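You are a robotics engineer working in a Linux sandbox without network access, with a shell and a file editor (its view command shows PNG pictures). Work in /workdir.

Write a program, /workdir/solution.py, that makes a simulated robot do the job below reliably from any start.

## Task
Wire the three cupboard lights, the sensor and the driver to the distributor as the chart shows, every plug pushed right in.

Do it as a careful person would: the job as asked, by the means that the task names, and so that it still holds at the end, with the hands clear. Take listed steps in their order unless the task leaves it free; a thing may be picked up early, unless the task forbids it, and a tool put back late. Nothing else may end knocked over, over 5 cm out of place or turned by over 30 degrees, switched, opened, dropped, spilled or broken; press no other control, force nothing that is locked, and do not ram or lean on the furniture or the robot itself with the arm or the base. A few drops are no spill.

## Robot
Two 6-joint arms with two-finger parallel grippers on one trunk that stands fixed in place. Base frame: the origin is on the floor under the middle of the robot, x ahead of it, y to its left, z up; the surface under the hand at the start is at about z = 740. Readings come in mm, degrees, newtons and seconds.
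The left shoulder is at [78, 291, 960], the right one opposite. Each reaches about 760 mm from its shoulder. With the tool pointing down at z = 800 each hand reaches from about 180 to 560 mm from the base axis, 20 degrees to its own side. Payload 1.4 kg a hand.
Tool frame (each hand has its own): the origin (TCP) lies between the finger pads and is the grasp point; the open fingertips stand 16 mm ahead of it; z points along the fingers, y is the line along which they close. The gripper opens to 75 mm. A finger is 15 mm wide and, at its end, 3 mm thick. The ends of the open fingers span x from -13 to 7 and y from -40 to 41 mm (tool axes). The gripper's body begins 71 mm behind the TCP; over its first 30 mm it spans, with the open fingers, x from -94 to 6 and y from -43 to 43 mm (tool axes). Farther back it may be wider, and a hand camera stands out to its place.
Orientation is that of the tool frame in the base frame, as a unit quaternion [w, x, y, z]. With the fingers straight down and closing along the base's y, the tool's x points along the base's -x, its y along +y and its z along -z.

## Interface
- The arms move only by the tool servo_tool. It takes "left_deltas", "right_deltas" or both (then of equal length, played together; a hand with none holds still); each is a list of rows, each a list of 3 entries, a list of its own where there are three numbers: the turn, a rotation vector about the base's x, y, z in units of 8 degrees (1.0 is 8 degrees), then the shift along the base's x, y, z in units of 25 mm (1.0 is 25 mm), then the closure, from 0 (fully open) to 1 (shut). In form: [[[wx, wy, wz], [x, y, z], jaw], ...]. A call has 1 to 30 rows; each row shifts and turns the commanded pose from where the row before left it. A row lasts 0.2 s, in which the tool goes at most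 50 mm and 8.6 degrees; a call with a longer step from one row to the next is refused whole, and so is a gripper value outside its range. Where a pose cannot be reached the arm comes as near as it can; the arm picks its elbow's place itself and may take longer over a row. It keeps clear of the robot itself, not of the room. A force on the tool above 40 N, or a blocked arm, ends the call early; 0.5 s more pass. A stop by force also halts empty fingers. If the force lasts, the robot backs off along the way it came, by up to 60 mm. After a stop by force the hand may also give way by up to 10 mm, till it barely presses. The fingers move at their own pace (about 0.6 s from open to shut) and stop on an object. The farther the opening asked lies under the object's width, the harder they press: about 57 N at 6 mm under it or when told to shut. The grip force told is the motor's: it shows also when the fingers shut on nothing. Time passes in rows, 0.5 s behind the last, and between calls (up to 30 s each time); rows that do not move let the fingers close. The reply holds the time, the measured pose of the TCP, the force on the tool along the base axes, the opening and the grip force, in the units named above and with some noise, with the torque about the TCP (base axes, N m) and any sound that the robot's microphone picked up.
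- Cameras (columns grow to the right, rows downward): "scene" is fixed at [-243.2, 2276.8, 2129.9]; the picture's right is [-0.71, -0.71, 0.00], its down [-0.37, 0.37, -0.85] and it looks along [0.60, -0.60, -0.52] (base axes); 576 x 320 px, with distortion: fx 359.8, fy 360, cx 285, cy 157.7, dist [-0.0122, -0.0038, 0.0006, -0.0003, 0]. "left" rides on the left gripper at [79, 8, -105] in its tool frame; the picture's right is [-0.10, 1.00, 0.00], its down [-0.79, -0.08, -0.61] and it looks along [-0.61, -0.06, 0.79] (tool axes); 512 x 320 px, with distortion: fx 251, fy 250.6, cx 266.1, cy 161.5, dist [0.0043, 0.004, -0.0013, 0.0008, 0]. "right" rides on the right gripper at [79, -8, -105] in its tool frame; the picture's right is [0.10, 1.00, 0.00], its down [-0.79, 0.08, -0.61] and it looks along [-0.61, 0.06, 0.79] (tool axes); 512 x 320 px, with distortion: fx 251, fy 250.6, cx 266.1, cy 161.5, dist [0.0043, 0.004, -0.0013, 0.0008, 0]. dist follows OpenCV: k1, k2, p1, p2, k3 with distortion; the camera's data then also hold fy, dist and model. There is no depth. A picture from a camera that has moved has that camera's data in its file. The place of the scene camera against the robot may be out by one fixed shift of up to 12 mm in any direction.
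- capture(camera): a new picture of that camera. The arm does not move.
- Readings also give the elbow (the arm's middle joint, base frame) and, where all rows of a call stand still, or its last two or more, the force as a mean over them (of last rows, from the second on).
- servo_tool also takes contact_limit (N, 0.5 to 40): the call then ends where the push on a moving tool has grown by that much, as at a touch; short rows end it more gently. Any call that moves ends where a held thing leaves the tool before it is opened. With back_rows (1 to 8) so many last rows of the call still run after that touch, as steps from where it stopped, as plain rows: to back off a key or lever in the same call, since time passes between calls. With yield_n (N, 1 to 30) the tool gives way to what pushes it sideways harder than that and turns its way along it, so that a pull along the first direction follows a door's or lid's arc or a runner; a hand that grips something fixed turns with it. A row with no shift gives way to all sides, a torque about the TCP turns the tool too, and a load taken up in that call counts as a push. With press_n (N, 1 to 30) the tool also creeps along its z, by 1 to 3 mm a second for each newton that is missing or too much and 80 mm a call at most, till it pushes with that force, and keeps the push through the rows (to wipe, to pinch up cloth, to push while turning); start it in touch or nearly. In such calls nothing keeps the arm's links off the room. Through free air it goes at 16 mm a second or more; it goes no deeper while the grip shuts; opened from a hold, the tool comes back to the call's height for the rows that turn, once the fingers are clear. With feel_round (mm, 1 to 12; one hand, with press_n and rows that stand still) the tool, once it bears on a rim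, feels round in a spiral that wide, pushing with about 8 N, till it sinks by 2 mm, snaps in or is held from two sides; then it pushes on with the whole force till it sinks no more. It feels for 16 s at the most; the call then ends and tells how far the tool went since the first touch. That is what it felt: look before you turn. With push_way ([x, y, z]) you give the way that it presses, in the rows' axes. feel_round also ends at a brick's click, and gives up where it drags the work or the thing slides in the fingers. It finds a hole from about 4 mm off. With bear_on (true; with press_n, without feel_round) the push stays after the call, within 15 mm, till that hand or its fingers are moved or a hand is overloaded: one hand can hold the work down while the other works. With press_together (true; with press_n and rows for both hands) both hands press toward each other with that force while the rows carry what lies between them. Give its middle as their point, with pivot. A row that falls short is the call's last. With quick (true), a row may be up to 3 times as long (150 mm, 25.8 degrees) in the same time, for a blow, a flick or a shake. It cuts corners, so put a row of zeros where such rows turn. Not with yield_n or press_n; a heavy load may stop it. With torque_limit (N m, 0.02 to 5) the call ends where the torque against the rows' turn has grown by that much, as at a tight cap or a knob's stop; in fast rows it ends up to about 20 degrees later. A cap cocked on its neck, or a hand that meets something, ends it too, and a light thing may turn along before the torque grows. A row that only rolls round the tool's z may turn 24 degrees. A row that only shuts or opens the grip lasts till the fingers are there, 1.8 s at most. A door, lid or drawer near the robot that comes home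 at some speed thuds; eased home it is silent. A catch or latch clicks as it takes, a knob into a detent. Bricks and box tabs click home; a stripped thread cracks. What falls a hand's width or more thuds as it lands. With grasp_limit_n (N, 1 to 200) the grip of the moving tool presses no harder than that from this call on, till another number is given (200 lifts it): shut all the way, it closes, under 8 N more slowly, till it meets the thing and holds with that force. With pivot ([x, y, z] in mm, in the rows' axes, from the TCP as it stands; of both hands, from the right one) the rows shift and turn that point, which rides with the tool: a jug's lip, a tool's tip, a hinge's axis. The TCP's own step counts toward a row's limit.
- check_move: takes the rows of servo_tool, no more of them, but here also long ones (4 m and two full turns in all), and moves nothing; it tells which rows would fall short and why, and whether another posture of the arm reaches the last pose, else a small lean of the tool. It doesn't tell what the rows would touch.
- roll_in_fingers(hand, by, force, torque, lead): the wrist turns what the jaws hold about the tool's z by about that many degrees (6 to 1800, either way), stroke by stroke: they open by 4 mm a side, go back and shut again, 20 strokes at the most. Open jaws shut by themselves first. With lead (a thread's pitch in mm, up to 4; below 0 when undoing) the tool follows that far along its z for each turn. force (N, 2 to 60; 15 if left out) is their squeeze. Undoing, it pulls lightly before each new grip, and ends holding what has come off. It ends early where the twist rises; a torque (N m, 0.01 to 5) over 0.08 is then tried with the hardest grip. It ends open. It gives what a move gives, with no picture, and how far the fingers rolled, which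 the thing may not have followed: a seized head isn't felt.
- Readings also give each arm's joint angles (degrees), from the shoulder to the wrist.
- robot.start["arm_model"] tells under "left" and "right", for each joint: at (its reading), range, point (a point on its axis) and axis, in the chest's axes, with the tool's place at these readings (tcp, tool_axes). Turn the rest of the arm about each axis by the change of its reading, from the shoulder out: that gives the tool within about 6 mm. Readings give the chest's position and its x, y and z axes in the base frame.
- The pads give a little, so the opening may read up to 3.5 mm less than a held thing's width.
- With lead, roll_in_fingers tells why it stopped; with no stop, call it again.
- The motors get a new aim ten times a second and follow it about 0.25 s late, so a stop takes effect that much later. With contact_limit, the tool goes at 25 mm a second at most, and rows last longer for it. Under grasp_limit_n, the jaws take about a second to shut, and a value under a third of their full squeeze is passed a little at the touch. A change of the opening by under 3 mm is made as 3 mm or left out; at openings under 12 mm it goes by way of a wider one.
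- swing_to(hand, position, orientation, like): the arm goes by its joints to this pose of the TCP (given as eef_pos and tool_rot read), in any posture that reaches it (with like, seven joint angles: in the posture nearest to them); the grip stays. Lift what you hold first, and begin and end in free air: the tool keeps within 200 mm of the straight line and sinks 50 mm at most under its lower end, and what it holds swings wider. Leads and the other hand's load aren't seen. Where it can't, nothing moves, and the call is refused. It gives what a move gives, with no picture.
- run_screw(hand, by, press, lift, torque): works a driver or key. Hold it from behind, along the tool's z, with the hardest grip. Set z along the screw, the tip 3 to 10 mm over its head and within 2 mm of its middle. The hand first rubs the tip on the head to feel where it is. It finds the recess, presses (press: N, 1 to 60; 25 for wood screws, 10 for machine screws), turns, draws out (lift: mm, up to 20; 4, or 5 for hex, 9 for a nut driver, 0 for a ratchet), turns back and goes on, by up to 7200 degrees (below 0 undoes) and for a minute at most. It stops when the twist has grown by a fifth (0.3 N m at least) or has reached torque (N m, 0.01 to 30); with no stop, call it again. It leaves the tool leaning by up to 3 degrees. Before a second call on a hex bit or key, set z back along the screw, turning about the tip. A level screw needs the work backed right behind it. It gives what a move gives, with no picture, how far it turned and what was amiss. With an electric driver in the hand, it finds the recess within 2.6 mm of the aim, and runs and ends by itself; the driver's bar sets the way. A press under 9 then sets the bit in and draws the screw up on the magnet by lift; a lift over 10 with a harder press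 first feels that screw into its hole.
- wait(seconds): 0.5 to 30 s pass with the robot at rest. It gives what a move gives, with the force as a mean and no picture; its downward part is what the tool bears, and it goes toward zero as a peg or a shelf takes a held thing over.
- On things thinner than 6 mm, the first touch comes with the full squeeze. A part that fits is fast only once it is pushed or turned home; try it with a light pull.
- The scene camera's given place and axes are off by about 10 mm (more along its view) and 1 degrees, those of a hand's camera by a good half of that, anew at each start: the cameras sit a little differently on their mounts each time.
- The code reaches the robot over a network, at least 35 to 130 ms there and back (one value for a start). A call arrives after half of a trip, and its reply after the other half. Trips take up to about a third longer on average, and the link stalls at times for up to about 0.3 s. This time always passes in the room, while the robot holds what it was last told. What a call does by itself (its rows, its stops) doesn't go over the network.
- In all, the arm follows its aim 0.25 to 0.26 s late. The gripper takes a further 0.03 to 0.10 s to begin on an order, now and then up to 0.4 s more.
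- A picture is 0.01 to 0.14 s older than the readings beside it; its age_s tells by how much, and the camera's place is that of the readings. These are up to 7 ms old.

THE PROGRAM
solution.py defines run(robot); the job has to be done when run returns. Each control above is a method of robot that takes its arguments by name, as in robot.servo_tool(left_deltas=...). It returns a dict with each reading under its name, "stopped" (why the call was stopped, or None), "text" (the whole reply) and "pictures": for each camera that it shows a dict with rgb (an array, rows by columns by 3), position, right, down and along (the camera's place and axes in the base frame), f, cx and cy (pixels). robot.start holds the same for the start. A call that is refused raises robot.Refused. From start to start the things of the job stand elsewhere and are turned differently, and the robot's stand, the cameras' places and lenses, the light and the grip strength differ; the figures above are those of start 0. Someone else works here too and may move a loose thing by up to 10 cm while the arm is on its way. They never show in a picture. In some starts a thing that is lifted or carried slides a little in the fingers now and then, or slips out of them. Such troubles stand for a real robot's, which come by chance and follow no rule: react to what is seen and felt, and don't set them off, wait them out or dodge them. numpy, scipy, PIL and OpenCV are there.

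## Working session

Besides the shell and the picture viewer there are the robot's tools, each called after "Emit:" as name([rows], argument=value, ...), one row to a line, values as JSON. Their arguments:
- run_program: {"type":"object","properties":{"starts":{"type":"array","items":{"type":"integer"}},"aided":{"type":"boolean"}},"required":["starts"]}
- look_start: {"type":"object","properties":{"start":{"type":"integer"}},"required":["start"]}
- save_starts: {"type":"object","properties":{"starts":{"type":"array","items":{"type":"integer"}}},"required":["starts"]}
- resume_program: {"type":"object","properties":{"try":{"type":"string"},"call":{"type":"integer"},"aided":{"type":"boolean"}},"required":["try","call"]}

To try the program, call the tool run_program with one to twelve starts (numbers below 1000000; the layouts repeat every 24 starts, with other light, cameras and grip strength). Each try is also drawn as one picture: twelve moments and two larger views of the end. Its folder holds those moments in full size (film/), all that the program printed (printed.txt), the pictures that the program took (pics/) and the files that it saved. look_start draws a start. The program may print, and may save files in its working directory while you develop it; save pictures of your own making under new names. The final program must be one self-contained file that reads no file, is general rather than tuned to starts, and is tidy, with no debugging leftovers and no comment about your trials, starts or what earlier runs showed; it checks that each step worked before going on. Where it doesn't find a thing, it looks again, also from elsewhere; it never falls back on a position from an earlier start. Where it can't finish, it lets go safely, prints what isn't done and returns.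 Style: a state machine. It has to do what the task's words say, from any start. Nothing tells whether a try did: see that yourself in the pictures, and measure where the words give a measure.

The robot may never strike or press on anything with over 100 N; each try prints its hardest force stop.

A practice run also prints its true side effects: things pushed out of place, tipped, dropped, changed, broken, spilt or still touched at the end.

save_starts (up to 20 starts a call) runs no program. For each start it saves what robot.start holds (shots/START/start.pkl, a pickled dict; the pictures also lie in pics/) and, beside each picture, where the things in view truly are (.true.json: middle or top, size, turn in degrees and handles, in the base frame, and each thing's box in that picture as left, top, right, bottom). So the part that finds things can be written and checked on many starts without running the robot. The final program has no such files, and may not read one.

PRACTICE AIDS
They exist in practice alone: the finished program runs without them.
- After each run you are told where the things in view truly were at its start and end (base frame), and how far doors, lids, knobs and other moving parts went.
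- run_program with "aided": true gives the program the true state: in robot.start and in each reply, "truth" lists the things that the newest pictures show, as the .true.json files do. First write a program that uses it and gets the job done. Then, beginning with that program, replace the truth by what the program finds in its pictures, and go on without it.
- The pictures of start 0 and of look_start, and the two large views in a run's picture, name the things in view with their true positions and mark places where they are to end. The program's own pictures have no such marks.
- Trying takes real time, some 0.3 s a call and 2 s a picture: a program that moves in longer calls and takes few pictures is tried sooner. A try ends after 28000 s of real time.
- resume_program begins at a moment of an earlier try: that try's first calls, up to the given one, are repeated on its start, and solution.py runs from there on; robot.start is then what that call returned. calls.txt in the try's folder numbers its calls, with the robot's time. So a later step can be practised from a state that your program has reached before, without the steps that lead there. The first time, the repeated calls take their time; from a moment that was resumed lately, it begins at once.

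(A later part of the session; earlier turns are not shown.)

```bash
cd /workdir && cat src/a_geometry.py src/b_arm.py
```

```text
"""Wires three cupboard lights, a sensor and a driver to a distributor, as the chart behind them shows."""

import collections
import enum
import functools
import itertools
import math

import cv2
import numpy as np
from scipy import ndimage, optimize, sparse
from scipy.sparse import csgraph

# ----------------------------------------------------------------------------------------------------------------
# Geometry and pictures (mm; angles in degrees unless they are rotation vectors)
# ----------------------------------------------------------------------------------------------------------------

TABLE = 740.0
UP = np.array([0.0, 0.0, 1.0])
HANDS = ("left", "right")


def vec(*parts):
    return np.hstack(parts).astype(float)


def norm(v, axis=None):
    return np.linalg.norm(v, axis=axis)


def wrap(angle):
    return (angle + 180.0) % 360.0 - 180.0


def heading_of(v):
    return math.degrees(math.atan2(v[1], v[0]))


def level(heading):
    """The level unit vector with that heading."""
    return np.array([math.cos(math.radians(heading)), math.sin(math.radians(heading)), 0.0])


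def skew(v):
    v = np.asarray(v, float)
    m = np.zeros(v.shape[:-1] + (3, 3))
    m[..., 0, 1], m[..., 0, 2], m[..., 1, 2] = -v[..., 2], v[..., 1], -v[..., 0]
    return m - np.swapaxes(m, -1, -2)


def turn(rotvec):
    return cv2.Rodrigues(np.asarray(rotvec, float))[0]


def rotvec_of(rot):
    sine = 0.5 * np.array([rot[2, 1] - rot[1, 2], rot[0, 2] - rot[2, 0], rot[1, 0] - rot[0, 1]])
    if np.trace(rot) > 2.9:
        return sine * (1.0 + sine @ sine / 6.0)
    return cv2.Rodrigues(rot)[0].ravel()


def nearest_rotation(m):
    u, _, vt = np.linalg.svd(np.asarray(m, float))
    return u @ vt


def from_quaternion(q):
    q = np.asarray(q, float) / norm(q)
    k = skew(q[1:])
    return np.eye(3) + 2.0 * q[0] * k + 2.0 * k @ k


def frame(heading, pitch=0.0, roll=0.0):
    """Axes of a thing that points along heading, its nose raised by pitch, its top leaning to the right by roll."""
    heading, pitch, roll = np.radians([heading, pitch, roll])
    return turn([0, 0, heading]) @ turn([0, -pitch, 0]) @ turn([roll, 0, 0])


def tool_axes(heading, tilt=0.0, roll=0.0):
    """The tool's axes with the camera behind it and the fingers slanting forward from straight down by tilt."""
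    return frame(heading, 0.0, roll) @ frame(0.0, tilt) @ np.diag([-1.0, 1.0, -1.0])


def blur(image, sigma):
    return cv2.GaussianBlur(image, (0, 0), sigma)


def masked_blur(image, weight, sigma):
    total = blur(weight, sigma) + 1e-4
    if image.ndim == 3:
        weight, total = weight[..., None], total[..., None]
    return blur(image * weight, sigma) / total


def disc(radius):
    return cv2.getStructuringElement(cv2.MORPH_ELLIPSE, (2 * radius + 1, 2 * radius + 1))


def grow(mask, radius):
    return cv2.dilate(mask.astype(np.uint8), disc(radius)) > 0


def shrink(mask, radius):
    return cv2.erode(mask.astype(np.uint8), disc(radius)) > 0


def lookup(image, u, v):
    """Bilinear samples of an image at any number of places."""
    shape, count = np.shape(u), np.size(u)
    padded = np.zeros((2, -(-count // 1024) * 1024), np.float32)
    padded[0, :count], padded[1, :count] = np.ravel(u), np.ravel(v)
    values = cv2.remap(image, *padded.reshape(2, -1, 1024), cv2.INTER_LINEAR, borderMode=cv2.BORDER_REPLICATE)
    return values.reshape((-1,) + image.shape[2:])[:count].reshape(shape + image.shape[2:])


class Grid:
    """A raster on a plane: cell [row, column] lies at origin + step * (row * down + column * right)."""

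    def __init__(self, origin, down, right, shape, step=1.0):
        self.origin, self.down, self.right = vec(origin), vec(down), vec(right)
        self.shape, self.step = shape, step

    def place(self, row, column):
        return self.origin + self.step * (np.multiply.outer(row, self.down) + np.multiply.outer(column, self.right))

    def points(self):
        return self.place(*np.indices(self.shape))

    def cell(self, points):
        offset = (points - self.origin) / self.step
        return offset @ self.down, offset @ self.right


# The finger as (z, front x, thickness) in the tool frame, from its end to the gripper's body.
FINGER = ((16.0, -5.5, 2.5), (-12.0, -31.0, 7.5), (-36.0, -53.0, 16.0), (-52.0, -80.0, 22.0), (-62.0, -94.0, 22.0))
FINGER_BACK = 6.5
FINGERTIP = np.array([FINGER_BACK, 0.0, FINGER[0][0]])


def finger_slices(gap):
    """The corners of the convex pieces of both fingers and of the gripper's body, in the tool frame."""
    pieces = [np.array([(x, side * (gap / 2 + y), z) for z, front, thick in pair
                        for x in (front, FINGER_BACK) for y in (0.0, thick)])
              for side in (-1, 1) for pair in zip(FINGER, FINGER[1:])]
    half = max(45.0, gap / 2 + 22.0)
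    return pieces + [np.array(list(itertools.product((-94.0, 7.0), (-half, half), (-57.0, -80.0))))]


class View:
    """A picture of a hand's camera with the arm's posture and the best estimate of where the camera was."""

    def __init__(self, picture, arm):
        self.arm, self.gap, self.posture = arm, arm.gap, arm.posture()
        self.rgb = np.ascontiguousarray(picture["rgb"])
        self.log = np.log(self.rgb.astype(np.float32) + 10.0)
        self.lens = np.array([[picture["f"], 0, picture["cx"]], [0, picture.get("fy", picture["f"]), picture["cy"]],
                              [0, 0, 1.0]])
        self.dist = vec(picture.get("dist", np.zeros(5)))
        self.slack = np.zeros(6)
        self.update()

    def update(self):
        """Places the tool and the camera by the arm's model and this picture's own correction."""
        tcp, axes = self.arm.true_pose(self.posture)
        eye, lens_axes = self.arm.camera()
        spin = turn(self.slack[3:])
        self.tool = spin @ axes
        self.eye, self.axes = tcp + axes @ eye + self.slack[:3], self.tool @ lens_axes
        self.tcp = self.eye - self.tool @ eye
        self._open = None

    def project(self, points):
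        local = (points - self.eye) @ self.axes
        depth = np.maximum(local[..., 2], 1.0)
        x, y = np.clip(local[..., 0] / depth, -3, 3), np.clip(local[..., 1] / depth, -3, 3)
        k1, k2, p1, p2, k3 = self.dist
        r2 = np.minimum(x * x + y * y, 2.0)
        radial = 1 + r2 * (k1 + r2 * (k2 + r2 * k3))
        u = self.lens[0, 0] * (x * radial + 2 * p1 * x * y + p2 * (r2 + 2 * x * x)) + self.lens[0, 2]
        v = self.lens[1, 1] * (y * radial + p1 * (r2 + 2 * y * y) + 2 * p2 * x * y) + self.lens[1, 2]
        return np.where(local[..., 2] > 1.0, u, -1e3), v

    def undistort(self, pixels):
        return cv2.undistortPoints(np.reshape(pixels, (-1, 1, 2)).astype(float), self.lens, self.dist).reshape(-1, 2)

    def on_plane(self, pixels, point, normal=UP):
        """Where the rays through these pixels meet a plane."""
        flat = self.undistort(pixels)
        rays = np.c_[flat, np.ones(len(flat))] @ self.axes.T
        return self.eye + rays * (((point - self.eye) @ normal) / (rays @ normal))[:, None]

    def hand_mask(self):
        mask = np.zeros(self.rgb.shape[:2], np.uint8)
        for piece in finger_slices(self.gap):
            corners = np.column_stack(self.project(self.tcp + piece @ self.tool.T))
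            cv2.fillConvexPoly(mask, cv2.convexHull(np.round(corners * 8).astype(np.int32)), 1, shift=3)
        return mask

    def open_mask(self):
        """1 where the picture shows the room and 0 on the hand itself and at the rim."""
        if self._open is None:
            self._open = (~grow(self.hand_mask(), self.arm.hand_margin)).astype(np.float32)
            self._open[[0, -1]] = self._open[:, [0, 1, -1]] = 0.0
        return self._open

    def sample(self, points, image=None):
        """The colours (logarithmic, unless another image is given) at these points and whether they are in view."""
        u, v = self.project(points)
        return lookup(self.log if image is None else image, u, v), lookup(self.open_mask(), u, v) > 0.99


def greenness(log_rgb):
    return log_rgb[..., 1] - 0.5 * (log_rgb[..., 0] + log_rgb[..., 2])
# ----------------------------------------------------------------------------------------------------------------
# The arm: kinematics, a model of how the hand truly lies, and motion
# ----------------------------------------------------------------------------------------------------------------

JOINTS = [0, 1, 3, 4, 5, 6]
# The model's unknowns: joint offsets, sag under gravity, turn and distance of the camera, height of the stand.
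OFFSET, SAG, CAMERA_TURN, CAMERA_RANGE, STAND = slice(0, 6), slice(6, 10), slice(10, 13), 13, 14
MODEL_MEAN = vec(0.0, -0.7, 0.3, np.zeros(3), 0.3, 0.1, 2.0, 3.5, np.zeros(3), 1.7, 1.3)
MODEL_SPREAD = vec(0.8, 0.6, 0.6, 2.0, 2.0, 2.0, 0.1, 0.15, 0.4, 1.0, [0.4] * 3, 1.0, 1.0)
GEAR_PLAY = vec(0.18, 0.07, 0.0, 0.0, 0.05, 0.04)
SHOULDER_ROOM, STRAIGHT_ELBOW, FULL_GAP = 190.0, 20.0, 75.0
PLATFORM = vec(215.0, 0.0, 885.0)  # the camera has to stay ahead of this edge or above it


class Chain:
    """The kinematics of one arm, as its motors read it."""

    def __init__(self, start, hand):
        model = start["arm_model"][hand]
        chest, axes = vec(start["chest position"]), nearest_rotation(np.transpose(start["chest axes"]))
        self.at, self.range = vec(model["at"])[JOINTS], np.array(model["range"], float)[JOINTS]
        self.points = np.array(model["point"], float)[JOINTS] @ axes.T + chest
        self.axes = np.array(model["axis"], float)[JOINTS] @ axes.T
        self.axes /= norm(self.axes, 1)[:, None]
        self.tcp = axes @ vec(model["tcp"]) + chest
        self.tool = axes @ nearest_rotation(np.transpose(model["tool_axes"]))

    def forward(self, q):
        """The tool's place and axes, and a point on each joint's axis with that axis."""
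        rot, shift = np.eye(3), np.zeros(3)
        points, axes = np.empty((6, 3)), np.empty((6, 3))
        for j, angle in enumerate(np.radians(q - self.at)):
            points[j], axes[j] = rot @ self.points[j] + shift, rot @ self.axes[j]
            rot = rot @ turn(self.axes[j] * angle)
            shift = points[j] - rot @ self.points[j]
        return rot @ self.tcp + shift, rot @ self.tool, points, axes

    def guess(self, tcp, tool):
        """The first posture, swung toward this place and with the hand turned to these axes."""
        swing = wrap(heading_of(tcp - self.points[0]) - heading_of(self.tcp - self.points[0]))
        spin = heading_of(tool[:, 1]) - heading_of(self.tool[:, 1]) - swing
        return wrap(self.at + vec(swing, np.zeros(4), spin) * self.axes[:, 2])

    def inverse(self, tcp, tool, guess=None):
        """The joint angles nearest to guess for this pose, and by how much they miss it."""
        q, miss = self.guess(tcp, tool) if guess is None else vec(guess), np.inf
        for _ in range(40):
            at, rot, points, axes = self.forward(q)
            error = vec(tcp - at, 200.0 * rotvec_of(tool @ rot.T))
            miss, before = norm(error), miss
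            if miss < 0.02 or abs(before - miss) < 0.002 * miss:
                break
            jacobian = np.vstack([np.einsum("jab,jb->aj", skew(axes), at - points), 200.0 * axes.T])
            step = np.degrees(jacobian.T @ np.linalg.solve(jacobian @ jacobian.T + 25.0 * np.eye(6), error))
            q = np.clip(q + step * min(1.0, 20.0 / np.abs(step).max()), self.range[:, 0], self.range[:, 1])
        return q, miss

    def load(self, q):
        """The torque of gravity on each joint, in units of the hand's weight at 300 mm."""
        tcp, tool, points, axes = self.forward(q)
        masses = ((1, (points[1] + points[2]) / 2, 1.0), (2, (points[2] + points[3]) / 2, 0.8), (3, points[3], 0.4),
                  (5, tcp + tool @ [-15.0, 0.0, -110.0], 1.0))
        torque = np.zeros(6)
        for last, centre, mass in masses:
            arm = centre - points[:last + 1]
            torque[:last + 1] += mass * (axes[:last + 1, 1] * arm[:, 0] - axes[:last + 1, 0] * arm[:, 1])
        return torque / 300.0


class Arm:
    """What is known about one arm: its readings, the pose last commanded and the model of its errors."""

    def __init__(self, start, hand):
        self.hand, self.side = hand, 1.0 if hand == "left" else -1.0
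        self.chain = Chain(start, hand)
        self.model = MODEL_MEAN.copy()
        self.aim = None
        self.read(start)
        self.aim = self.q.copy()
        self.jaw = 0.0
        picture = start["pictures"][hand]
        tcp, tool = self.chain.forward(self.q)[:2]
        self.lens_axes = nearest_rotation(tool.T @ np.transpose([picture[k] for k in ("right", "down", "along")]))
        self.eye = self.told_eye = tool.T @ (vec(picture["position"]) - tcp)
        self.hand_margin = 22

    def read(self, reply):
        joints = vec(reply[self.hand + "_joint angles"])[JOINTS]
        tcp, tool = vec(reply[self.hand + "_eef_pos"]), from_quaternion(reply[self.hand + "_tool_rot"])
        at, rot, points, axes = self.chain.forward(joints)
        jacobian = np.vstack([np.einsum("jab,jb->aj", skew(axes), at - points) / 0.15, axes.T / 0.0012])
        error = vec((tcp - at) / 0.15, rotvec_of(tool @ rot.T) / 0.0012)
        self.q = joints + np.degrees(np.linalg.solve(jacobian.T @ jacobian + np.eye(6) / 0.0008 ** 2,
                                                     jacobian.T @ error))
        self.gap, self.force = float(reply[self.hand + "_finger_gap"]), vec(reply[self.hand + "_ft_force"])

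    def read_picture(self, picture):
        """Takes the posture from the camera's place, since the arm creeps on for a moment after a move."""
        tool = nearest_rotation(np.transpose([picture[k] for k in ("right", "down", "along")])) @ self.lens_axes.T
        self.q = self.chain.inverse(vec(picture["position"]) - tool @ self.told_eye, tool, self.q)[0]

    def set_gap(self, gap):
        """Sets the opening that the fingers take in the next move."""
        self.jaw = float(np.clip(1.0 - gap / FULL_GAP, 0.0, 1.0))

    def posture(self):
        return self.q - GEAR_PLAY * np.tanh(4.0 * (self.aim - self.q))

    def bend(self, q):
        """How far the links stand from the angles that their motors read."""
        return self.model[OFFSET] + vec(0.0, self.model[SAG], 0.0) * self.chain.load(q)

    def true_pose(self, q=None):
        q = self.posture() if q is None else q
        tcp, tool = self.chain.forward(q + self.bend(q))[:2]
        return tcp + UP * self.model[STAND], tool

    def solve(self, tcp, tool, guess=None):
        """The motor angles that truly give this pose, and by how much they miss it."""
        links, miss = self.chain.inverse(tcp - UP * self.model[STAND], tool, guess)
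        return links - self.bend(links - self.bend(links)), miss

    def evasion(self, q):
        """The shortest shift that takes the camera off the robot's own platform in this posture."""
        tcp, tool = self.chain.forward(q)[:2]
        ahead, _, up = np.maximum(PLATFORM - tcp - tool @ self.told_eye, 0.0)
        return vec(ahead, 0, 0) if ahead < up else vec(0, 0, up)

    def strain(self, tcp, tool):
        """A cost for a pose that grows near the joints' ends and as the arm stretches; infinite out of reach."""
        q, miss = self.solve(tcp, tool)
        spare = min((q - self.chain.range[:, 0]).min(), (self.chain.range[:, 1] - q).min(), q[2] - STRAIGHT_ELBOW)
        if miss > 0.5 or spare < 2.0 or self.evasion(q).any():
            return math.inf
        shoulder, wrist = self.chain.forward(q)[2][[0, 5]]
        if min(norm((tcp - shoulder)[:2]), norm((wrist - shoulder)[:2])) < SHOULDER_ROOM:
            return math.inf
        return 5.0 / spare + max(STRAIGHT_ELBOW + 40.0 - q[2], 0.0) / 20.0

    def camera(self):
        """The camera's place and axes in the tool frame; it is turned about the fingertips, which it sees."""
        spin, lever = turn(np.radians(self.model[CAMERA_TURN])), self.eye - FINGERTIP
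        return FINGERTIP + spin @ lever * (1.0 + self.model[CAMERA_RANGE] / norm(lever)), spin @ self.lens_axes

    def camera_jacobian(self, view):
        """How the camera shifts (mm) and turns (radians) with each unknown of the model."""
        points, axes = self.chain.forward(view.posture + self.bend(view.posture))[2:]
        unit = math.radians(1.0)
        jacobian = np.zeros((6, len(self.model)))
        jacobian[:, OFFSET] = unit * np.hstack([np.cross(axes, view.eye - points), axes]).T
        jacobian[:, SAG] = jacobian[:, 1:5] * self.chain.load(view.posture)[1:5]
        lever = view.eye - view.tcp - view.tool @ FINGERTIP
        jacobian[:, CAMERA_TURN] = unit * np.hstack([np.cross(view.tool.T, lever), view.tool.T]).T
        jacobian[:3, CAMERA_RANGE] = lever / norm(lever)
        jacobian[2, STAND] = 1.0
        return jacobian
```

```bash
cd /workdir && cat src/e_board.py src/g_leads.py
```

```text
# ----------------------------------------------------------------------------------------------------------------
# The board. Its frame: ahead of the boxes' faces, to the left of the distributor's middle, and height
# ----------------------------------------------------------------------------------------------------------------

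SOCKET_HEIGHT, PLATE_TOP = TABLE + 31.0, TABLE + 18.0
PLATE = (-4.0, -276.0, 344.0)  # front, right end, left end
LAMPS = (297.0, 213.0, -223.0)
SENSOR, DRIVER = 139.0, -144.0
TERMINALS = {"S": 80.0, "1": 48.0, "2": 16.0, "3": -16.0, "4": -48.0, "IN": -80.0}
# Each box as (middle, width, depth, brightness).
BOXES = [(left, 70, 80, 0.55) for left in LAMPS] + [(SENSOR, 50, 50, -0.4), (0, 200, 56, 1.0), (DRIVER, 60, 110, 1.0)]
BACK_WALL = 112.0  # the chart and other tall things stand behind this


def mosaic(views, points, image_of=lambda view: view.log, sharpness=4.0, least=0.0):
    """What the views show at these points, the near and steep ones counting most, and how well each point is seen."""
    total, weights, best = 0.0, 1e-12, 0.0
    for view in views:
        values, seen = view.sample(points, image_of(view))
        offset = view.eye - points
        quality = seen * np.maximum(200.0 * offset[..., 2] / (offset ** 2).sum(-1), 0.0)
        weight = (quality > least) * quality ** sharpness
        total, weights, best = total + values * weight[..., None], weights + weight, np.maximum(best, quality)
    return (total / weights[..., None]).astype(np.float32), best


def colourfulness(log_rgb):
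    return norm(log_rgb - log_rgb.mean(-1, keepdims=True), -1)


class Board:
    """Where the plate with the lamps, the sensor, the distributor and the driver lies."""

    def __init__(self, origin, heading):
        self.origin, self.heading = vec(origin[:2], 0.0), heading

    @property
    def axes(self):
        return frame(self.heading)

    def place(self, ahead, left, height=SOCKET_HEIGHT):
        return self.origin + np.stack(np.broadcast_arrays(ahead, left, height), -1) @ self.axes.T

    def local(self, points):
        return (points - self.origin) @ self.axes

    def plan(self, ahead, left, height, shape, step=1.0):
        """A level raster, seen from the robot, that starts at this far left corner."""
        return Grid(self.place(ahead, left, height), -self.axes[:, 0], -self.axes[:, 1], shape, step)

    @staticmethod
    def pattern(step):
        """The tops of the boxes as (brightness, colourfulness), from 84 mm ahead and 340 mm left."""
        ahead, left = np.meshgrid(84 - np.arange(0, 88, step), 340 - np.arange(0, 604, step), indexing="ij")
        picture = np.zeros(ahead.shape + (2,), np.float32)
        picture[..., 0] = 0.3
        for middle, width, depth, brightness in BOXES:
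            picture[(abs(left - middle) < width / 2) & (ahead > 0) & (ahead < depth), 0] = brightness
        for middle in LAMPS:
            picture[np.hypot(left - middle, ahead - 52) < 25, 0] = 1.1
            picture[(abs(left - middle) < 28) & (abs(ahead - 12.5) < 8.5), 1] = 0.8
        return picture

    @classmethod
    def find(cls, views):
        """The board where the pattern of its boxes fits best, and how well it fits (1 at the most)."""
        best = (-1.0, cls((450.0, 0.0), 0.0))
        for step, turns, depth, width in ((6.0, np.arange(-60, 61, 3.0), 400, 800), (2.0, np.arange(-3, 3.1, 0.5), 100, 360)):
            pattern, around = blur(cls.pattern(step), 0.7), best[1]
            for heading in around.heading + turns:
                grid = cls(around.origin, heading).plan(depth + 20, width + 30, BOX_TOP,
                                                        (int(2 * depth / step) - 2, int(2 * width / step)), step)
                colour, quality = mosaic(views, grid.points())
                picture = np.dstack([colour.mean(2), 2.0 * np.minimum(colourfulness(colour), 0.4)])
                picture[quality == 0] = np.median(picture[quality > 0], 0) if quality.any() else 0.0
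                fits = np.nan_to_num(cv2.matchTemplate(blur(picture, 0.7), pattern, cv2.TM_CCOEFF_NORMED))
                row, column = np.unravel_index(fits.argmax(), fits.shape)
                if fits.max() > best[0] or best[1] is around:
                    best = (fits.max(), cls(grid.place(row + 84 / step, column + 340 / step), heading))
        return best[1], best[0]

    def sight(self, view, left, reach):
        """Where the view shows the open socket that is expected here, as (left, height) on the faces, or None."""
        step, half = 0.5, int((reach + 7) / 0.5)
        offsets = step * np.arange(-half, half + 1)
        colour, seen = view.sample(self.place(0.0, left + offsets, SOCKET_HEIGHT + offsets[:, None]))
        grey = colour.mean(2)
        distance = np.hypot(offsets, offsets[:, None])
        usable = shrink(seen, 7) & (distance <= reach)
        if not usable.any():
            return None
        weight = seen.astype(np.float32)
        depth = np.where(usable, masked_blur(grey, weight, 7.0) - masked_blur(grey, weight, 2.5), -1.0)
        row, column = np.unravel_index(depth.argmax(), depth.shape)
        around = np.hypot(offsets - offsets[column], offsets[:, None] - offsets[row])
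        rim = grey[seen & (around > 4.5) & (around < 6.5)]
        contrast = np.median(rim) - grey[row, column]
        if contrast < 0.2 or np.percentile(rim, 90) - np.percentile(rim, 10) > 0.6 * contrast:
            return None
        mass = np.maximum(np.median(rim) - 0.4 * contrast - grey, 0.0) * (around < 5.0)
        if (mass[~shrink(seen, 1)] > 0).any():
            return None
        return np.array([left + (mass * offsets).sum() / mass.sum(),
                         SOCKET_HEIGHT + (mass * offsets[:, None]).sum() / mass.sum()])

    def sightings(self, view, sockets, reach):
        """(socket, where it is seen) for those of these sockets that the view shows near and square enough."""
        eye = self.local(view.eye)
        near = [left for left in sockets if 0.55 * norm(eye - [0, left, SOCKET_HEIGHT]) < -eye[0] < 290]
        return [(left, seen) for left in near if (seen := self.sight(view, left, reach)) is not None]

    def refine(self, views, sockets):
        """Moves the board to where its sockets are seen. Returns how many sightings agree."""
        agree = 0
        for reach in (8.0, 5.0, 3.0):
            rows, errors = [], []
            for view in views:
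                eye = self.local(view.eye)
                for left, seen in self.sightings(view, sockets, reach):
                    slope = (eye[1:] - seen) / -eye[0]
                    rows += [[slope[0], 1.0, -slope[0] * left, 0.0], [slope[1], 0.0, -slope[1] * left, 1.0]]
                    errors += list(seen - [left, SOCKET_HEIGHT])
            if len(errors) < 12:
                return 0
            rows, errors, weight = np.array(rows), np.array(errors), np.ones(len(errors))
            for _ in range(6):
                shift = np.linalg.solve(rows.T * weight @ rows + np.diag([0.01, 0.01, 500.0, 4.0]),
                                        rows.T * weight @ errors)
                weight = 1.0 / (1.0 + (errors - rows @ shift) ** 2)
            self.origin, self.heading = self.place(shift[0], shift[1], 0.0), self.heading + math.degrees(shift[2])
            agree = int((weight > 0.4).sum() // 2)
            note("board", self.origin, round(self.heading, 2), shift, len(errors) // 2, agree, (1.48 * np.median(abs(errors - rows @ shift))).round(2))  #DBG
        return agree

    def clearance(self, points):
        """How far each point is from the table, the board and the things behind it."""
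        ahead, left, height = np.moveaxis(self.local(points), -1, 0)
        beside = np.maximum(np.maximum(left - PLATE[2], PLATE[1] - left), 0.0)

        def outside(front, top):
            gaps = np.stack([front - ahead, height - top, np.where(beside > 0, beside, -np.inf)])
            return np.where(gaps.max(0) > 0, norm(np.maximum(gaps, 0.0), 0), gaps.max(0))

        return np.minimum.reduce([height - TABLE, BACK_WALL - ahead, outside(PLATE[0], PLATE_TOP),
                                  outside(0.0, BOX_TOP), outside(25.0, BOX_TOP + 6.0)])
# ----------------------------------------------------------------------------------------------------------------
# Plugs and leads on the table. A plug's frame: the middle of its body, x along the pin
# ----------------------------------------------------------------------------------------------------------------

COLOURS = WHITE, BLACK, RED = ("white", "black", "red")
HALF_LENGTH, HALF_WIDTH, TAIL, CABLE_RADIUS = 13.0, 6.5, 10.0, 1.75
PIN = {WHITE: 10.0, BLACK: 15.0, RED: 10.0}
CABLE = {WHITE: 430.0, BLACK: 265.0, RED: 245.0}  # from tail to tail, or to the driver
WORST_MISFIT = 70.0
GREEN = np.float32([-0.2, 1.0, -0.8])
TABLE_FRONT, TABLE_RIGHT, TABLE_LEFT = -248.0, -440.0, 505.0
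BODY = np.array(list(itertools.product((-HALF_LENGTH, HALF_LENGTH), *[(-HALF_WIDTH, HALF_WIDTH)] * 2)))


class Plug:
    """A plug and how it lies; fit tells how clearly it was seen, and surety how clearly which end has the pin."""

    def __init__(self, colour, centre, axes, fit=0.0, surety=0.0):
        self.colour, self.centre, self.axes, self.fit, self.surety = colour, vec(centre), axes, fit, surety

    def reversed(self):
        return Plug(self.colour, self.centre, self.axes * [-1, -1, 1], self.fit, -self.surety)

    @property
    def heading(self):
        return heading_of(self.axes[:, 0])

    def place(self, along, left=0.0, up=0.0):
        return self.centre + np.stack(np.broadcast_arrays(along, left, up), -1) @ self.axes.T

    def __repr__(self):  #DBG
        return f"<{self.colour} {self.centre.round(1)} h{self.heading:.0f} f{self.fit:.2f} s{self.surety:.2f}>"  #DBG


def on_table(local, margin=0.0):
    """Whether these places, in the board's frame, lie on the free part of the table."""
    ahead, left = local[..., 0], local[..., 1]
    plate = (ahead > PLATE[0] - margin) & (left > PLATE[1] - margin) & (left < PLATE[2] + margin)
    return ((ahead > TABLE_FRONT + margin) & (ahead < BACK_WALL - margin) & (left > TABLE_RIGHT + margin)
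            & (left < TABLE_LEFT - margin) & ~plate)


def paints(view, board):
    """How white, black and red each pixel is against the table around it, in three channels of about 0 to 1.

    A shadow is as green as the table, which tells it from a black plug.
    """
    colour = np.log(blur(view.rgb.astype(np.float32), 0.6) + 3.0)
    small = cv2.resize(colour, None, fx=0.25, fy=0.25, interpolation=cv2.INTER_AREA)
    pixels = 4.0 * np.indices(small.shape[:2])[::-1].reshape(2, -1).T + 1.5

    def free(height, margin):
        places = view.on_plane(pixels, UP * (TABLE + height))
        inside = on_table(board.local(places), margin) & ((places - view.eye) @ view.axes[:, 2] > 0)
        return inside.reshape(small.shape[:2]).astype(np.float32)

    table = free(0.0, 3.0) * shrink(view.open_mask(), 4)[2::4, 2::4]
    if table.sum() < 30:
        return np.zeros_like(colour)
    ground = np.broadcast_to(np.median(small[table > 0], 0), small.shape)
    for spread, sigma in ((0.3, 8.0), (0.16, 4.0), (0.12, 3.0)):
        weight = table * np.exp(-((small - ground) ** 2).mean(2) / spread ** 2 - (((small - ground) @ GREEN) / 0.1) ** 2)
        ground = (blur(small * weight[..., None], sigma) + 0.02 * ground) / (blur(weight, sigma) + 0.02)[..., None]
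    low, high = free(0.0, 0.0), free(2 * HALF_WIDTH + 1.0, 0.0)
    ground, trust = [cv2.resize(image, view.rgb.shape[1::-1], interpolation=cv2.INTER_LINEAR)
                     for image in (ground, np.dstack([np.maximum(low, high), low, np.maximum(low, high)]))]
    relief = colour - ground
    light, red = relief.mean(2), np.clip((relief[..., 0] - relief[..., 1:].mean(2) - 0.3) / 0.7, 0.0, 1.0)
    grey = np.clip(-blur(relief @ GREEN, 0.6) / 0.17, -0.2, 1.1) * np.clip(1.0 - 3.0 * red, 0.0, 1.0)
    dark = np.clip((-light - 0.1) / 0.3, 0.0, 1.0)
    white = (1.0 - dark) * (0.4 * grey + 0.6 * np.clip(light / 0.45, -0.2, 1.1) * (red < 0.2))
    black = 0.75 * grey * dark + 0.3 * np.clip((-light - 0.3) / 0.6, 0.0, 1.0) * (red < 0.2)
    return np.dstack([white, black, red]) * (0.4 + 0.6 * trust)


def plug_fit(view, image, centres, axes, margin):
    """How well plugs in these poses fit one channel of a view's paints, and what share of each one is in view."""
    eye = np.einsum("nij,ni->nj", axes, view.eye - centres)

    def shade(points):
        values, seen = view.sample(centres[:, None] + np.einsum("nij,pj->npi", axes, points), image)
        return values, seen.astype(np.float32)

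    def step(points, normal):
        (inner, seen), (outer, seen_too) = shade(points - margin * normal), shade(points + margin * normal)
        return ((inner - outer) * seen * seen_too).sum(1) / np.maximum((seen * seen_too).sum(1), 0.5 * len(points))

    top, seen = shade(np.array([(x, y, HALF_WIDTH) for x in np.linspace(-10, 10, 5) for y in (-4, 0, 4)]))
    top = np.minimum(top, 1.0)
    mean = (top * seen).sum(1) / np.maximum(seen.sum(1), 1.0)
    fit = solid = 0.4 * mean + 0.6 * np.sort(np.where(seen > 0, top, mean[:, None]), 1)[:, :7].mean(1)
    for axis, sign in itertools.product((0, 1), (-1, 1)):
        normal, half = sign * np.eye(3)[axis], BODY[-1, axis]
        spots = np.linspace(-11, 11, 7) if axis else (-5.0, -3.5, 3.5, 5.0)
        edge = half * normal + np.outer(spots, np.eye(3)[1 - axis])
        shown = np.clip((eye @ normal - half) / np.maximum(eye[:, 2], 1.0) * HALF_WIDTH / margin, 0.0, 1.0)
        upper, lower = step(edge + HALF_WIDTH * UP, normal), step(edge - (HALF_WIDTH - 1.0) * UP, normal)
        fit = fit + (0.4 if axis else 0.3) * (np.maximum(upper, -0.1) + shown * np.maximum(lower, 0.0))
    return fit * np.clip(0.4 + 1.1 * solid, 0.4, 1.0), seen.mean(1)


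def tail_fit(view, image, plug):
    """How clearly a view shows a tail with a cable behind this plug: from about -1 (none) to 1."""
    eye = (view.eye - plug.centre) @ plug.axes

    def shade(along, left, up):
        values, seen = view.sample(plug.place(along, left, up), image)
        hidden = along + (eye[0] - along) * (HALF_WIDTH - up) / (eye[2] - up) > -HALF_LENGTH - 1.5
        return (np.clip(values / 0.8, 0.0, 1.0) - 0.5) * (seen & ~(hidden & (eye[0] > along)))

    flanks = shade(np.array([-15.5, -18.0, -20.5]), np.array([[-2.3], [2.3]]), 1.0).mean()
    swing, bend, run = np.meshgrid(np.arange(-24, 25, 6), np.arange(-2.4, 2.5, 0.4), np.arange(2, 40, 4), indexing="ij")
    arcs = -HALF_LENGTH - TAIL - 4.0 * np.exp(1j * np.radians(swing + bend * run)).cumsum(2)
    cable = np.average(shade(arcs.real, arcs.imag, np.maximum(-0.2 * run, -4.5)), 2, 50.0 - run).max()
    return 0.8 * flanks + 1.2 * cable


class Scan:
    """What some views of the table show of the plugs and leads."""

    def __init__(self, views, board):
        self.views, self.board = views, board
        self.paints = {view: paints(view, board) for view in views}

    def picture(self, grid):
        """The paints on a raster, and how well each cell is seen."""
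        return mosaic(self.views, grid.points(), self.paints.get)

    def witnesses(self, colour, point):
        """The views that see a point best, each with its weight and its paint of a colour."""
        rated = [(view.sample(point)[1] * (view.eye[2] - TABLE) / norm(view.eye - point) ** 2, view) for view in self.views]
        return [(quality ** 2, view, np.ascontiguousarray(self.paints[view][..., COLOURS.index(colour)]))
                for quality, view in sorted(rated, key=lambda pair: -pair[0])[:3] if quality > 0]

    def fits(self, colour, centres, axes, margin):
        total, weights = np.zeros(len(centres)), 1e-30
        for weight, view, image in self.witnesses(colour, centres.mean(0)):
            fit, share = plug_fit(view, image, centres, axes, margin)
            weight *= share.mean() ** 4 + 1e-3
            total, weights = total + weight * fit, weights + weight
        return total / weights

    def tail(self, plug):
        """How clearly the views show a tail with a cable behind this plug, or 0 if none of them can tell."""
        witnesses = self.witnesses(plug.colour, plug.place(-HALF_LENGTH))
        return (sum(weight * tail_fit(view, image, plug) for weight, view, image in witnesses)
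                / (1e-30 + sum(weight for weight, _, _ in witnesses)))

    def orient(self, plug):
        """The plug, turned round if the cable is seen at its other end."""
        plug.surety = self.tail(plug) - self.tail(plug.reversed())
        return plug if plug.surety > 0 else plug.reversed()

    def search(self, plug, reach, step, turns, margin):
        """The best of the poses around that of a plug."""
        shifts = np.arange(-reach, reach + 0.01, step)
        centres = plug.place(*np.meshgrid(shifts, shifts)).reshape(-1, 3)
        axes = np.array([frame(plug.heading + angle) for angle in turns])
        centres, axes = np.repeat(centres, len(axes), 0), np.tile(axes, (len(centres), 1, 1))
        fits = self.fits(plug.colour, centres, axes, margin)
        return Plug(plug.colour, centres[fits.argmax()], axes[fits.argmax()], fits.max())

    def sharpen(self, plug):
        plug = self.search(plug, 3.0, 1.0, np.arange(-12, 13, 4), 1.6)
        return self.search(plug, 1.0, 0.5, np.arange(-3, 4, 1.5), 1.2)

    def plugs(self, colour, around=None, reach=None):
        """All that may be plugs of a colour, the clearest first."""
        if around is None:
            grid = self.board.plan(60, TABLE_LEFT, TABLE + 11.0, (215, 630), 1.5)
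        else:
            grid = Grid(vec(around[:2] + reach, TABLE + 11.0), (-1, 0, 0), (0, -1, 0), (int(reach / 0.75),) * 2, 1.5)
        picture, quality = self.picture(grid)
        inside = on_table(self.board.local(grid.points()), -4.0) & (quality > 0.2)
        solid = blur(cv2.morphologyEx(np.clip(picture[..., COLOURS.index(colour)], 0, 1) * inside, cv2.MORPH_OPEN, disc(2)), 4.0)
        peaks = np.argwhere((solid == cv2.dilate(solid, disc(5))) & (solid > 0.12))
        found = []
        for row, column in sorted(peaks, key=lambda peak: -solid[tuple(peak)])[:16]:
            plug = Plug(colour, vec(grid.place(row, column)[:2], TABLE + HALF_WIDTH), np.eye(3))
            found.append(self.sharpen(self.search(plug, 7.5, 2.5, np.arange(0, 180, 15), 2.4)))
        distinct = []
        for plug in sorted(found, key=lambda each: -each.fit):
            local = self.board.local(plug.centre)
            if on_table(local, 2.0 if local[0] < 15.0 else 30.0) and not any(overlap(plug, other) for other in distinct):
                distinct.append(self.orient(plug))
        return distinct

    def misfits(self, plugs):
        """For each two of these white plugs, how badly a white cable of the right length fits between their tails."""
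        grid = self.board.plan(20.0, TABLE_LEFT, TABLE + 3.0, (290, 945))
        picture, quality = self.picture(grid)
        gaps = np.where(quality > 0.2, 1.0 - np.clip(blur(picture[..., 0], 0.7) / 0.7, 0.0, 1.0), 0.6).astype(np.float32)
        tails, ways = [np.array([complex(*grid.cell(plug.place(along))) for plug in plugs])
                       for along in (-HALF_LENGTH - TAIL, -HALF_LENGTH - TAIL - 1.0)]
        ways = ways - tails
        costs = np.empty((len(plugs), len(plugs)))
        for k, (tail, way) in enumerate(zip(tails, ways)):
            ends, courses, cost = trace(gaps, tail, way, CABLE[WHITE])
            miss = (ends[:, None] - tails) / ways
            costs[k] = (cost[:, None] + (miss.real / 3.0) ** 2 + (miss.imag / 2.0) ** 2
                        + (np.angle(-courses[:, None] / ways, deg=True) / 15.0) ** 2).min(0)
        return np.minimum(0.5 * (costs + costs.T), WORST_MISFIT)


def trace(gaps, start, way, length):
    """The ends, last directions and costs of the smooth lines of that length that keep best off the gaps.

    Places and directions are complex numbers: row + i * column.
    """
    count, bends = round(length / 6.0), np.array([-24.0, -12.0, -4.0, 0.0, 4.0, 12.0, 24.0])
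    ends, ways, costs = np.array([start]), np.array([way]), np.zeros(1)
    for _ in range(count):
        ways = ways[:, None] * np.exp(1j * np.radians(bends))
        middles, ends = [(ends[:, None] + ways * part * length / count).ravel() for part in (0.5, 1.0)]
        costs = (costs[:, None] + (bends / 22.0) ** 2).ravel() + sum(lookup(gaps, p.imag, p.real) for p in (middles, ends))
        ways, order = ways.ravel(), costs.argsort()
        cells = np.round(ends.real / 2.0) + 1e3 * np.round(ends.imag / 3.0) + 1e6 * np.round(np.angle(ways, deg=True) / 10.0)
        keep = order[np.sort(np.unique(cells[order], return_index=True)[1])[:1500]]
        ends, ways, costs = ends[keep], ways[keep], costs[keep]
    return ends, ways, costs


def overlap(plug, other):
    axis, other_axis = [each.place(np.linspace(-11, 11, 6)) for each in (plug, other)]
    return norm(axis[:, None, :2] - other_axis[:, :2], 2).min() < 8.0
```

```bash
cd /workdir && cat src/i_wiring.py dev/hooks.py dev/lr.py dev/build.py; cat dev/ih4.py
```

```text
# ----------------------------------------------------------------------------------------------------------------
# The wiring: which plugs belong to one lead, and which socket each of them is to go to
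# ----------------------------------------------------------------------------------------------------------------

LEAST_FIT = {WHITE: 0.8, BLACK: 0.55, RED: 0.8}
# One piece of the work: an end, the socket that it goes to, and the same for its lead's other end (None at the driver).
Step = collections.namedtuple("Step", "end socket other other_socket")


class End:
    """One end of a lead: its plug as last seen, or the socket that it sits in."""

    def __init__(self, colour):
        self.colour, self.plug, self.socket = colour, None, None
        self.in_sight, self.handled, self.failures = False, 0, collections.Counter()

    def see(self, plug):
        """Takes a new sighting of the plug, weighing its direction against the one that was known."""
        if self.plug and norm(self.plug.centre - plug.centre) < 30.0:
            plug.surety += 0.6 * self.plug.surety * (plug.axes[:, 0] @ self.plug.axes[:, 0])
        self.plug, self.in_sight = plug if plug.surety >= 0 else plug.reversed(), True


def pairings(items):
    """All ways to split the items into pairs."""
    if not items:
        yield []
    for k in range(1, len(items)):
        for rest in pairings(items[1:k] + items[k + 1:]):
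            yield [(items[0], items[k])] + rest


class Wiring:
    """What is known of the five leads."""

    def __init__(self, board, chart):
        self.board = board
        self.circuits = sorted(((TERMINALS[chart[lamp]], lamp) for lamp in LAMPS), reverse=True)
        self.ends = [End(colour) for colour in [WHITE] * 6 + [BLACK] * 2 + [RED]]
        self.misfit = np.full((6, 6), 0.5 * WORST_MISFIT)

    def loose(self, colour=None):
        return [end for end in self.ends if end.socket is None and colour in (None, end.colour)]

    def seated(self):
        return [seat(self.board, end.colour, end.socket) for end in self.ends if end.socket is not None]

    def unseat(self, end):
        print(f"A {end.colour} plug has come out of its socket.")
        note("OUT", end.socket)  #DBG
        end.plug, end.socket = Plug(end.colour, self.board.place(-60.0, end.socket, TABLE), np.eye(3)), None

    def update(self, scan):
        """Recognises the loose plugs in a new scan and follows the white cables between them."""
        for colour in COLOURS:
            found = [plug for plug in scan.plugs(colour) if plug.fit > LEAST_FIT[colour]]
            tails = {end: scan.tail(seat(self.board, colour, end.socket)) for end in self.ends
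                     if end.colour == colour and end.socket is not None}
            if len(found) > len(self.loose(colour)) and min(tails.values(), default=0.0) < 0.0:
                self.unseat(min(tails, key=tails.get))
            ends = self.loose(colour)
            note("scan", colour, len(ends), [(self.board.local(p.centre)[:2].round().tolist(), round(p.heading), round(float(p.fit), 1), round(float(p.surety), 1)) for p in found[:len(ends) + 1]])  #DBG
            found = found[:len(ends)]
            moved = [[math.sqrt(norm(end.plug.centre - plug.centre) + 0.5 * min(abs(wrap(end.plug.heading - plug.heading)), 60.0))
                      if end.plug else 9.0 for plug in found] for end in ends]
            for end in ends:
                end.in_sight = False
            for row, column in zip(*optimize.linear_sum_assignment(np.reshape(moved, (len(ends), len(found))))):
                ends[row].see(found[column])
        seen = [k for k, end in enumerate(self.ends[:6]) if end.socket is None and end.in_sight]
        if len(seen) > 1:
            misfits = scan.misfits([self.ends[k].plug for k in seen])
            traced = misfits.min(1) < 0.6 * WORST_MISFIT
            self.misfit[np.ix_(seen, seen)] += 0.5 * (traced | traced[:, None]) * (misfits - self.misfit[np.ix_(seen, seen)])

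    def where(self, end):
        """Where an end is, as (ahead, left)."""
        if end.socket is not None:
            return vec(0.0, end.socket)
        return self.board.local(end.plug.centre)[:2] if end.plug else vec(TABLE_FRONT, 0.0)

    def share_out(self, leads, circuits):
        """Gives each circuit a lead, as a step for each of its ends; empty if the seated ends do not allow it.

        The leads that lie nearer to the board get the earlier circuits, so that none ends under those wired before it.
        """
        options = []
        for order, flips in itertools.product(itertools.permutations(leads), itertools.product((1, -1), repeat=len(leads))):
            shares = [[Step(lead[::flip][k], circuit[k], lead[::flip][1 - k], circuit[1 - k]) for k in (0, 1)]
                      for lead, flip, circuit in zip(order, flips, circuits)]
            if all(step.end.socket in (None, step.socket) for share in shares for step in share):
                options.append((sum(rank * self.where(step.end)[0] + (self.where(step.end)[1] - step.socket) ** 2 / 5000.0
                                    for rank, share in enumerate(shares) for step in share), shares))
        return min(options, key=lambda option: option[0], default=(math.inf, []))[1]

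    def steps(self):
        """The steps that are left, in their order, and by how much the white plugs' pairing beats the next best.

        The lights' terminals go first, from the left, and then the lights, from the right: so no lead has to be
        carried over one that lies on it. The sensor follows, and the driver is last.
        """
        options = []
        for pairs in pairings(list(range(6))):
            shares = self.share_out([[self.ends[k] for k in pair] for pair in pairs], self.circuits)
            if shares:
                options.append((sum(self.misfit[pair] for pair in pairs), shares))
        (cost, lights), (next_cost, _), *_ = sorted(options + [(math.inf, [])], key=lambda option: option[0])
        terminals, lamps = zip(*lights)
        steps = [*terminals, *sorted(lamps, key=lambda step: step.socket),
                 *self.share_out([self.ends[6:8]], [(TERMINALS["S"], SENSOR)])[0],
                 Step(self.ends[8], TERMINALS["IN"], None, DRIVER)]
        return [step for step in steps if step.end.socket is None], next_cost - cost

    def is_in_the_way(self, step, first):
        """Whether a step's plug would be covered or shut out from its socket by the cable of the first step."""
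        ahead, left = self.where(step.end)
        if step.end in (first.end, first.other) or not step.end.in_sight or step.end.handled > 1:
            return False
        if step.end.colour == WHITE:
            return ahead > ARCH and abs(left - first.socket) < 40.0
        enclosed = (step.socket - first.socket) * (step.socket - first.other_socket) < 0
        return enclosed and (left - first.socket) * np.sign(step.socket - first.socket) < 35.0
# ---- development hooks ----
import pickle as _pk, time as _tm, traceback as _tb, glob as _gl, os as _os
_LOG = []; _CALLS = []; _T = [0.0]; _T0 = [0.0]; _LIMIT = 1800
def note(*a):
    _LOG.append(f"[{len(_CALLS)} {_T[0]:.0f}s] " + " ".join(str(x) for x in a))
def _history(folder):
    """start and calls of an earlier try, each picture with the name of its file"""
    start, calls = _pk.load(open(f"{folder}/calls.pkl", "rb"))
    files = sorted([f for f in _gl.glob(f"{folder}/pics/*.png") if not _os.path.basename(f).startswith("000_")], key=lambda f: int(_os.path.basename(f).split("_")[0]))
    own = [p for c in calls if not isinstance(c[2], str) for p in c[2]["pictures"].values() if "file" not in p]
    for p, f in zip(own, files[len(files) - len(own):]):
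        p["file"] = f
    return start, calls
class _End(BaseException):
    pass
class _Rec:
    def __init__(s, r, resume=None):
        s._r = r; s._old = []
        s.Refused = r.Refused if r else type("Refused", (Exception,), {})
        if resume:
            s.start, s._old = _history(resume[0]); s._old = s._old[:resume[1]]
        else:
            s.start = r.start
    def __getattr__(s, n):
        def f(**k):
            if len(_CALLS) < len(s._old):
                name, kw, c = s._old[len(_CALLS)]
                if name != n or set(kw) != set(k):
                    note("DIVERGED", name, list(kw), n, list(k)); print(_LOG[-1]); raise _End()
                _CALLS.append((name, kw, c))
                if isinstance(c, str): raise s.Refused(c)
                _T0[0] = c.get("t", _T0[0])
                r = dict(c); r["pictures"] = {h: dict(p, rgb=cv2.imread(p["file"])[:, :, ::-1].copy()) for h, p in c["pictures"].items()}
            elif s._r is None or _T[0] > _T0[0] + _LIMIT:
                raise _End()
            else:
                try:
                    r = getattr(s._r, n)(**k)
                except s._r.Refused as e:
                    _CALLS.append((n, k, str(e))); raise
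                c = dict(r); c["pictures"] = {h: {a: b for a, b in p.items() if a != "rgb"} for h, p in r.get("pictures", {}).items()}
                _CALLS.append((n, k, c))
            _T[0] = r.get("t", _T[0])
            if r.get("stopped"): note("  stopped:", r["stopped"][:110])
            return r
        return f
_VIEWS = {}; _JOB = []
_vi = View.__init__
def _view_init(self, *a):
    _vi(self, *a); self.call = len(_CALLS); _VIEWS[len(_CALLS)] = self
    for k in [k for k in _VIEWS if 0 < k < len(_CALLS) - 40 and _VIEWS[k].rgb is not None and _JOB and _JOB[0].wiring and _VIEWS[k] not in _JOB[0].views and not (_JOB[0].table and _VIEWS[k] in _JOB[0].table.views)]:
        _VIEWS[k].rgb = _VIEWS[k].log = _VIEWS[k]._open = None
View.__init__ = _view_init
_ji = Job.__init__
def _job_init(self, *a):
    _JOB.append(self); _ji(self, *a)
Job.__init__ = _job_init
def _dump_views(path):
    job = _JOB[0]
    _pk.dump(dict(board=job.board and (job.board.origin, job.board.heading), arms={a.hand: dict(model=a.model, eye=a.eye, hand_margin=a.hand_margin) for a in job.arms},
                  views={k: dict({n: x for n, x in v.__dict__.items() if n not in ("rgb", "log", "_open", "arm")}, hand=v.arm.hand) for k, v in _VIEWS.items() if k}), open(path, "wb"))
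_run = run
def run(robot):
    np.set_printoptions(precision=2, suppress=True, linewidth=220)
    rec = _Rec(robot, _RESUME)
    try:
        _run(rec)
    except _End:
        note("TIME LIMIT"); print("dev time limit")
    except Exception:
        note(_tb.format_exc()); print(_tb.format_exc()[-600:])
    note("cpu", _tm.process_time()); _dump_views("views.pkl")
    _pk.dump((dict(rec.start), _CALLS), open("calls.pkl", "wb")); open("log.txt", "w").write("\n".join(_LOG) + "\n")
"""lr: R=Run(name): .board .arms .view(call) .groups() of consecutive scans"""
exec(open('/workdir/dev/ld.py').read())
import re
class Run:
    def __init__(s,name):
        s.d='/workdir/runs/'+name; s.name=name; s.start,s.calls=m._history(s.d); s.D=pickle.load(open(s.d+'/views.pkl','rb')); s.board=Board(*s.D['board'])
        s.arms=[Arm(s.start,h) for h in HANDS]
        for a in s.arms: a.__dict__.update(s.D['arms'][a.hand])
        s.log=open(s.d+'/log.txt').read().splitlines()
    def view(s,k):
        v=View.__new__(View); v.__dict__.update(s.D['views'][k]); v.arm=s.arms[HANDS.index(v.hand)]; v._open=None
        v.rgb=cv2.imread(s.calls[k-1][2]['pictures'][v.hand]['file'])[:,:,::-1].copy(); v.log=np.log(v.rgb.astype(np.float32)+10); return v
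    def states(s,name):
        """lists of capture calls within each visit of that state"""
        marks=[(int(l[1:].split()[0]),l.split('== ')[1].strip()) for l in s.log if '] == ' in l]+[(10**6,'')]
        return [g for (a,n),(b,_) in zip(marks,marks[1:]) if n==name and (g:=[k for k in s.D['views'] if a<k<=b])]
def outline(im,v,p,colour,k=1,off=(0,0)):
    pts=np.column_stack(v.project(p.place(*BODY.T))); pts=(pts-off+.5)*k-.5
    for i,j in itertools.combinations(range(8),2):
        if (BODY[i]!=BODY[j]).sum()==1 and (BODY[i,2]>0 or BODY[j,2]>0): cv2.line(im,np.int32(pts[i]*8),np.int32(pts[j]*8),colour,1,cv2.LINE_AA,3)
    a=(np.column_stack(v.project(p.place(np.array([13,13+PIN[p.colour]]))))-off+.5)*k-.5; cv2.line(im,np.int32(a[0]*8),np.int32(a[1]*8),colour,1,cv2.LINE_AA,3)
import glob,sys,re
# build.py final | build.py dev [experiment.py|-] [run n]
def source(extra=None,final=False,resume=None):
    parts=[open(f).read().rstrip('\n')+'\n' for f in sorted(glob.glob('/workdir/src/*.py'))]
    s='\n\n'.join(parts)
    if final: return ''.join(l for l in s.splitlines(True) if not l.rstrip().endswith('#DBG'))
    if extra and extra!='-':
        for e in extra.split(','): s+='\n\n'+open(e).read()
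    return s+f'\n\n_RESUME = {resume!r}\n'+open('/workdir/dev/hooks.py').read()
if __name__=='__main__':
    a=sys.argv+[None]*3
    s=source(a[2],a[1]=='final',('/workdir/runs/'+a[3],int(a[4])) if a[3] else None); compile(s,'solution.py','exec'); open('/workdir/solution.py','w').write(s); print(len(s.splitlines()),'lines')
exec(open('/workdir/dev/ih2.py').read().split("if __name__")[0])
S=pickle.load(open('/workdir/dev/IHALL.pkl','rb'))
out=[]
for i,(n,d,v,g,p) in enumerate(S):
    if d['colour']=='red' and i%2 or d['colour']=='white' and i%4==0:
        im=crop(v,p,3,[(p,(255,255,0))]); cv2.putText(im,f"{n[-2:]} {d['call']}",(2,12),0,.45,(255,255,0)); out.append(im)
save(out[:48],12,'b')
```

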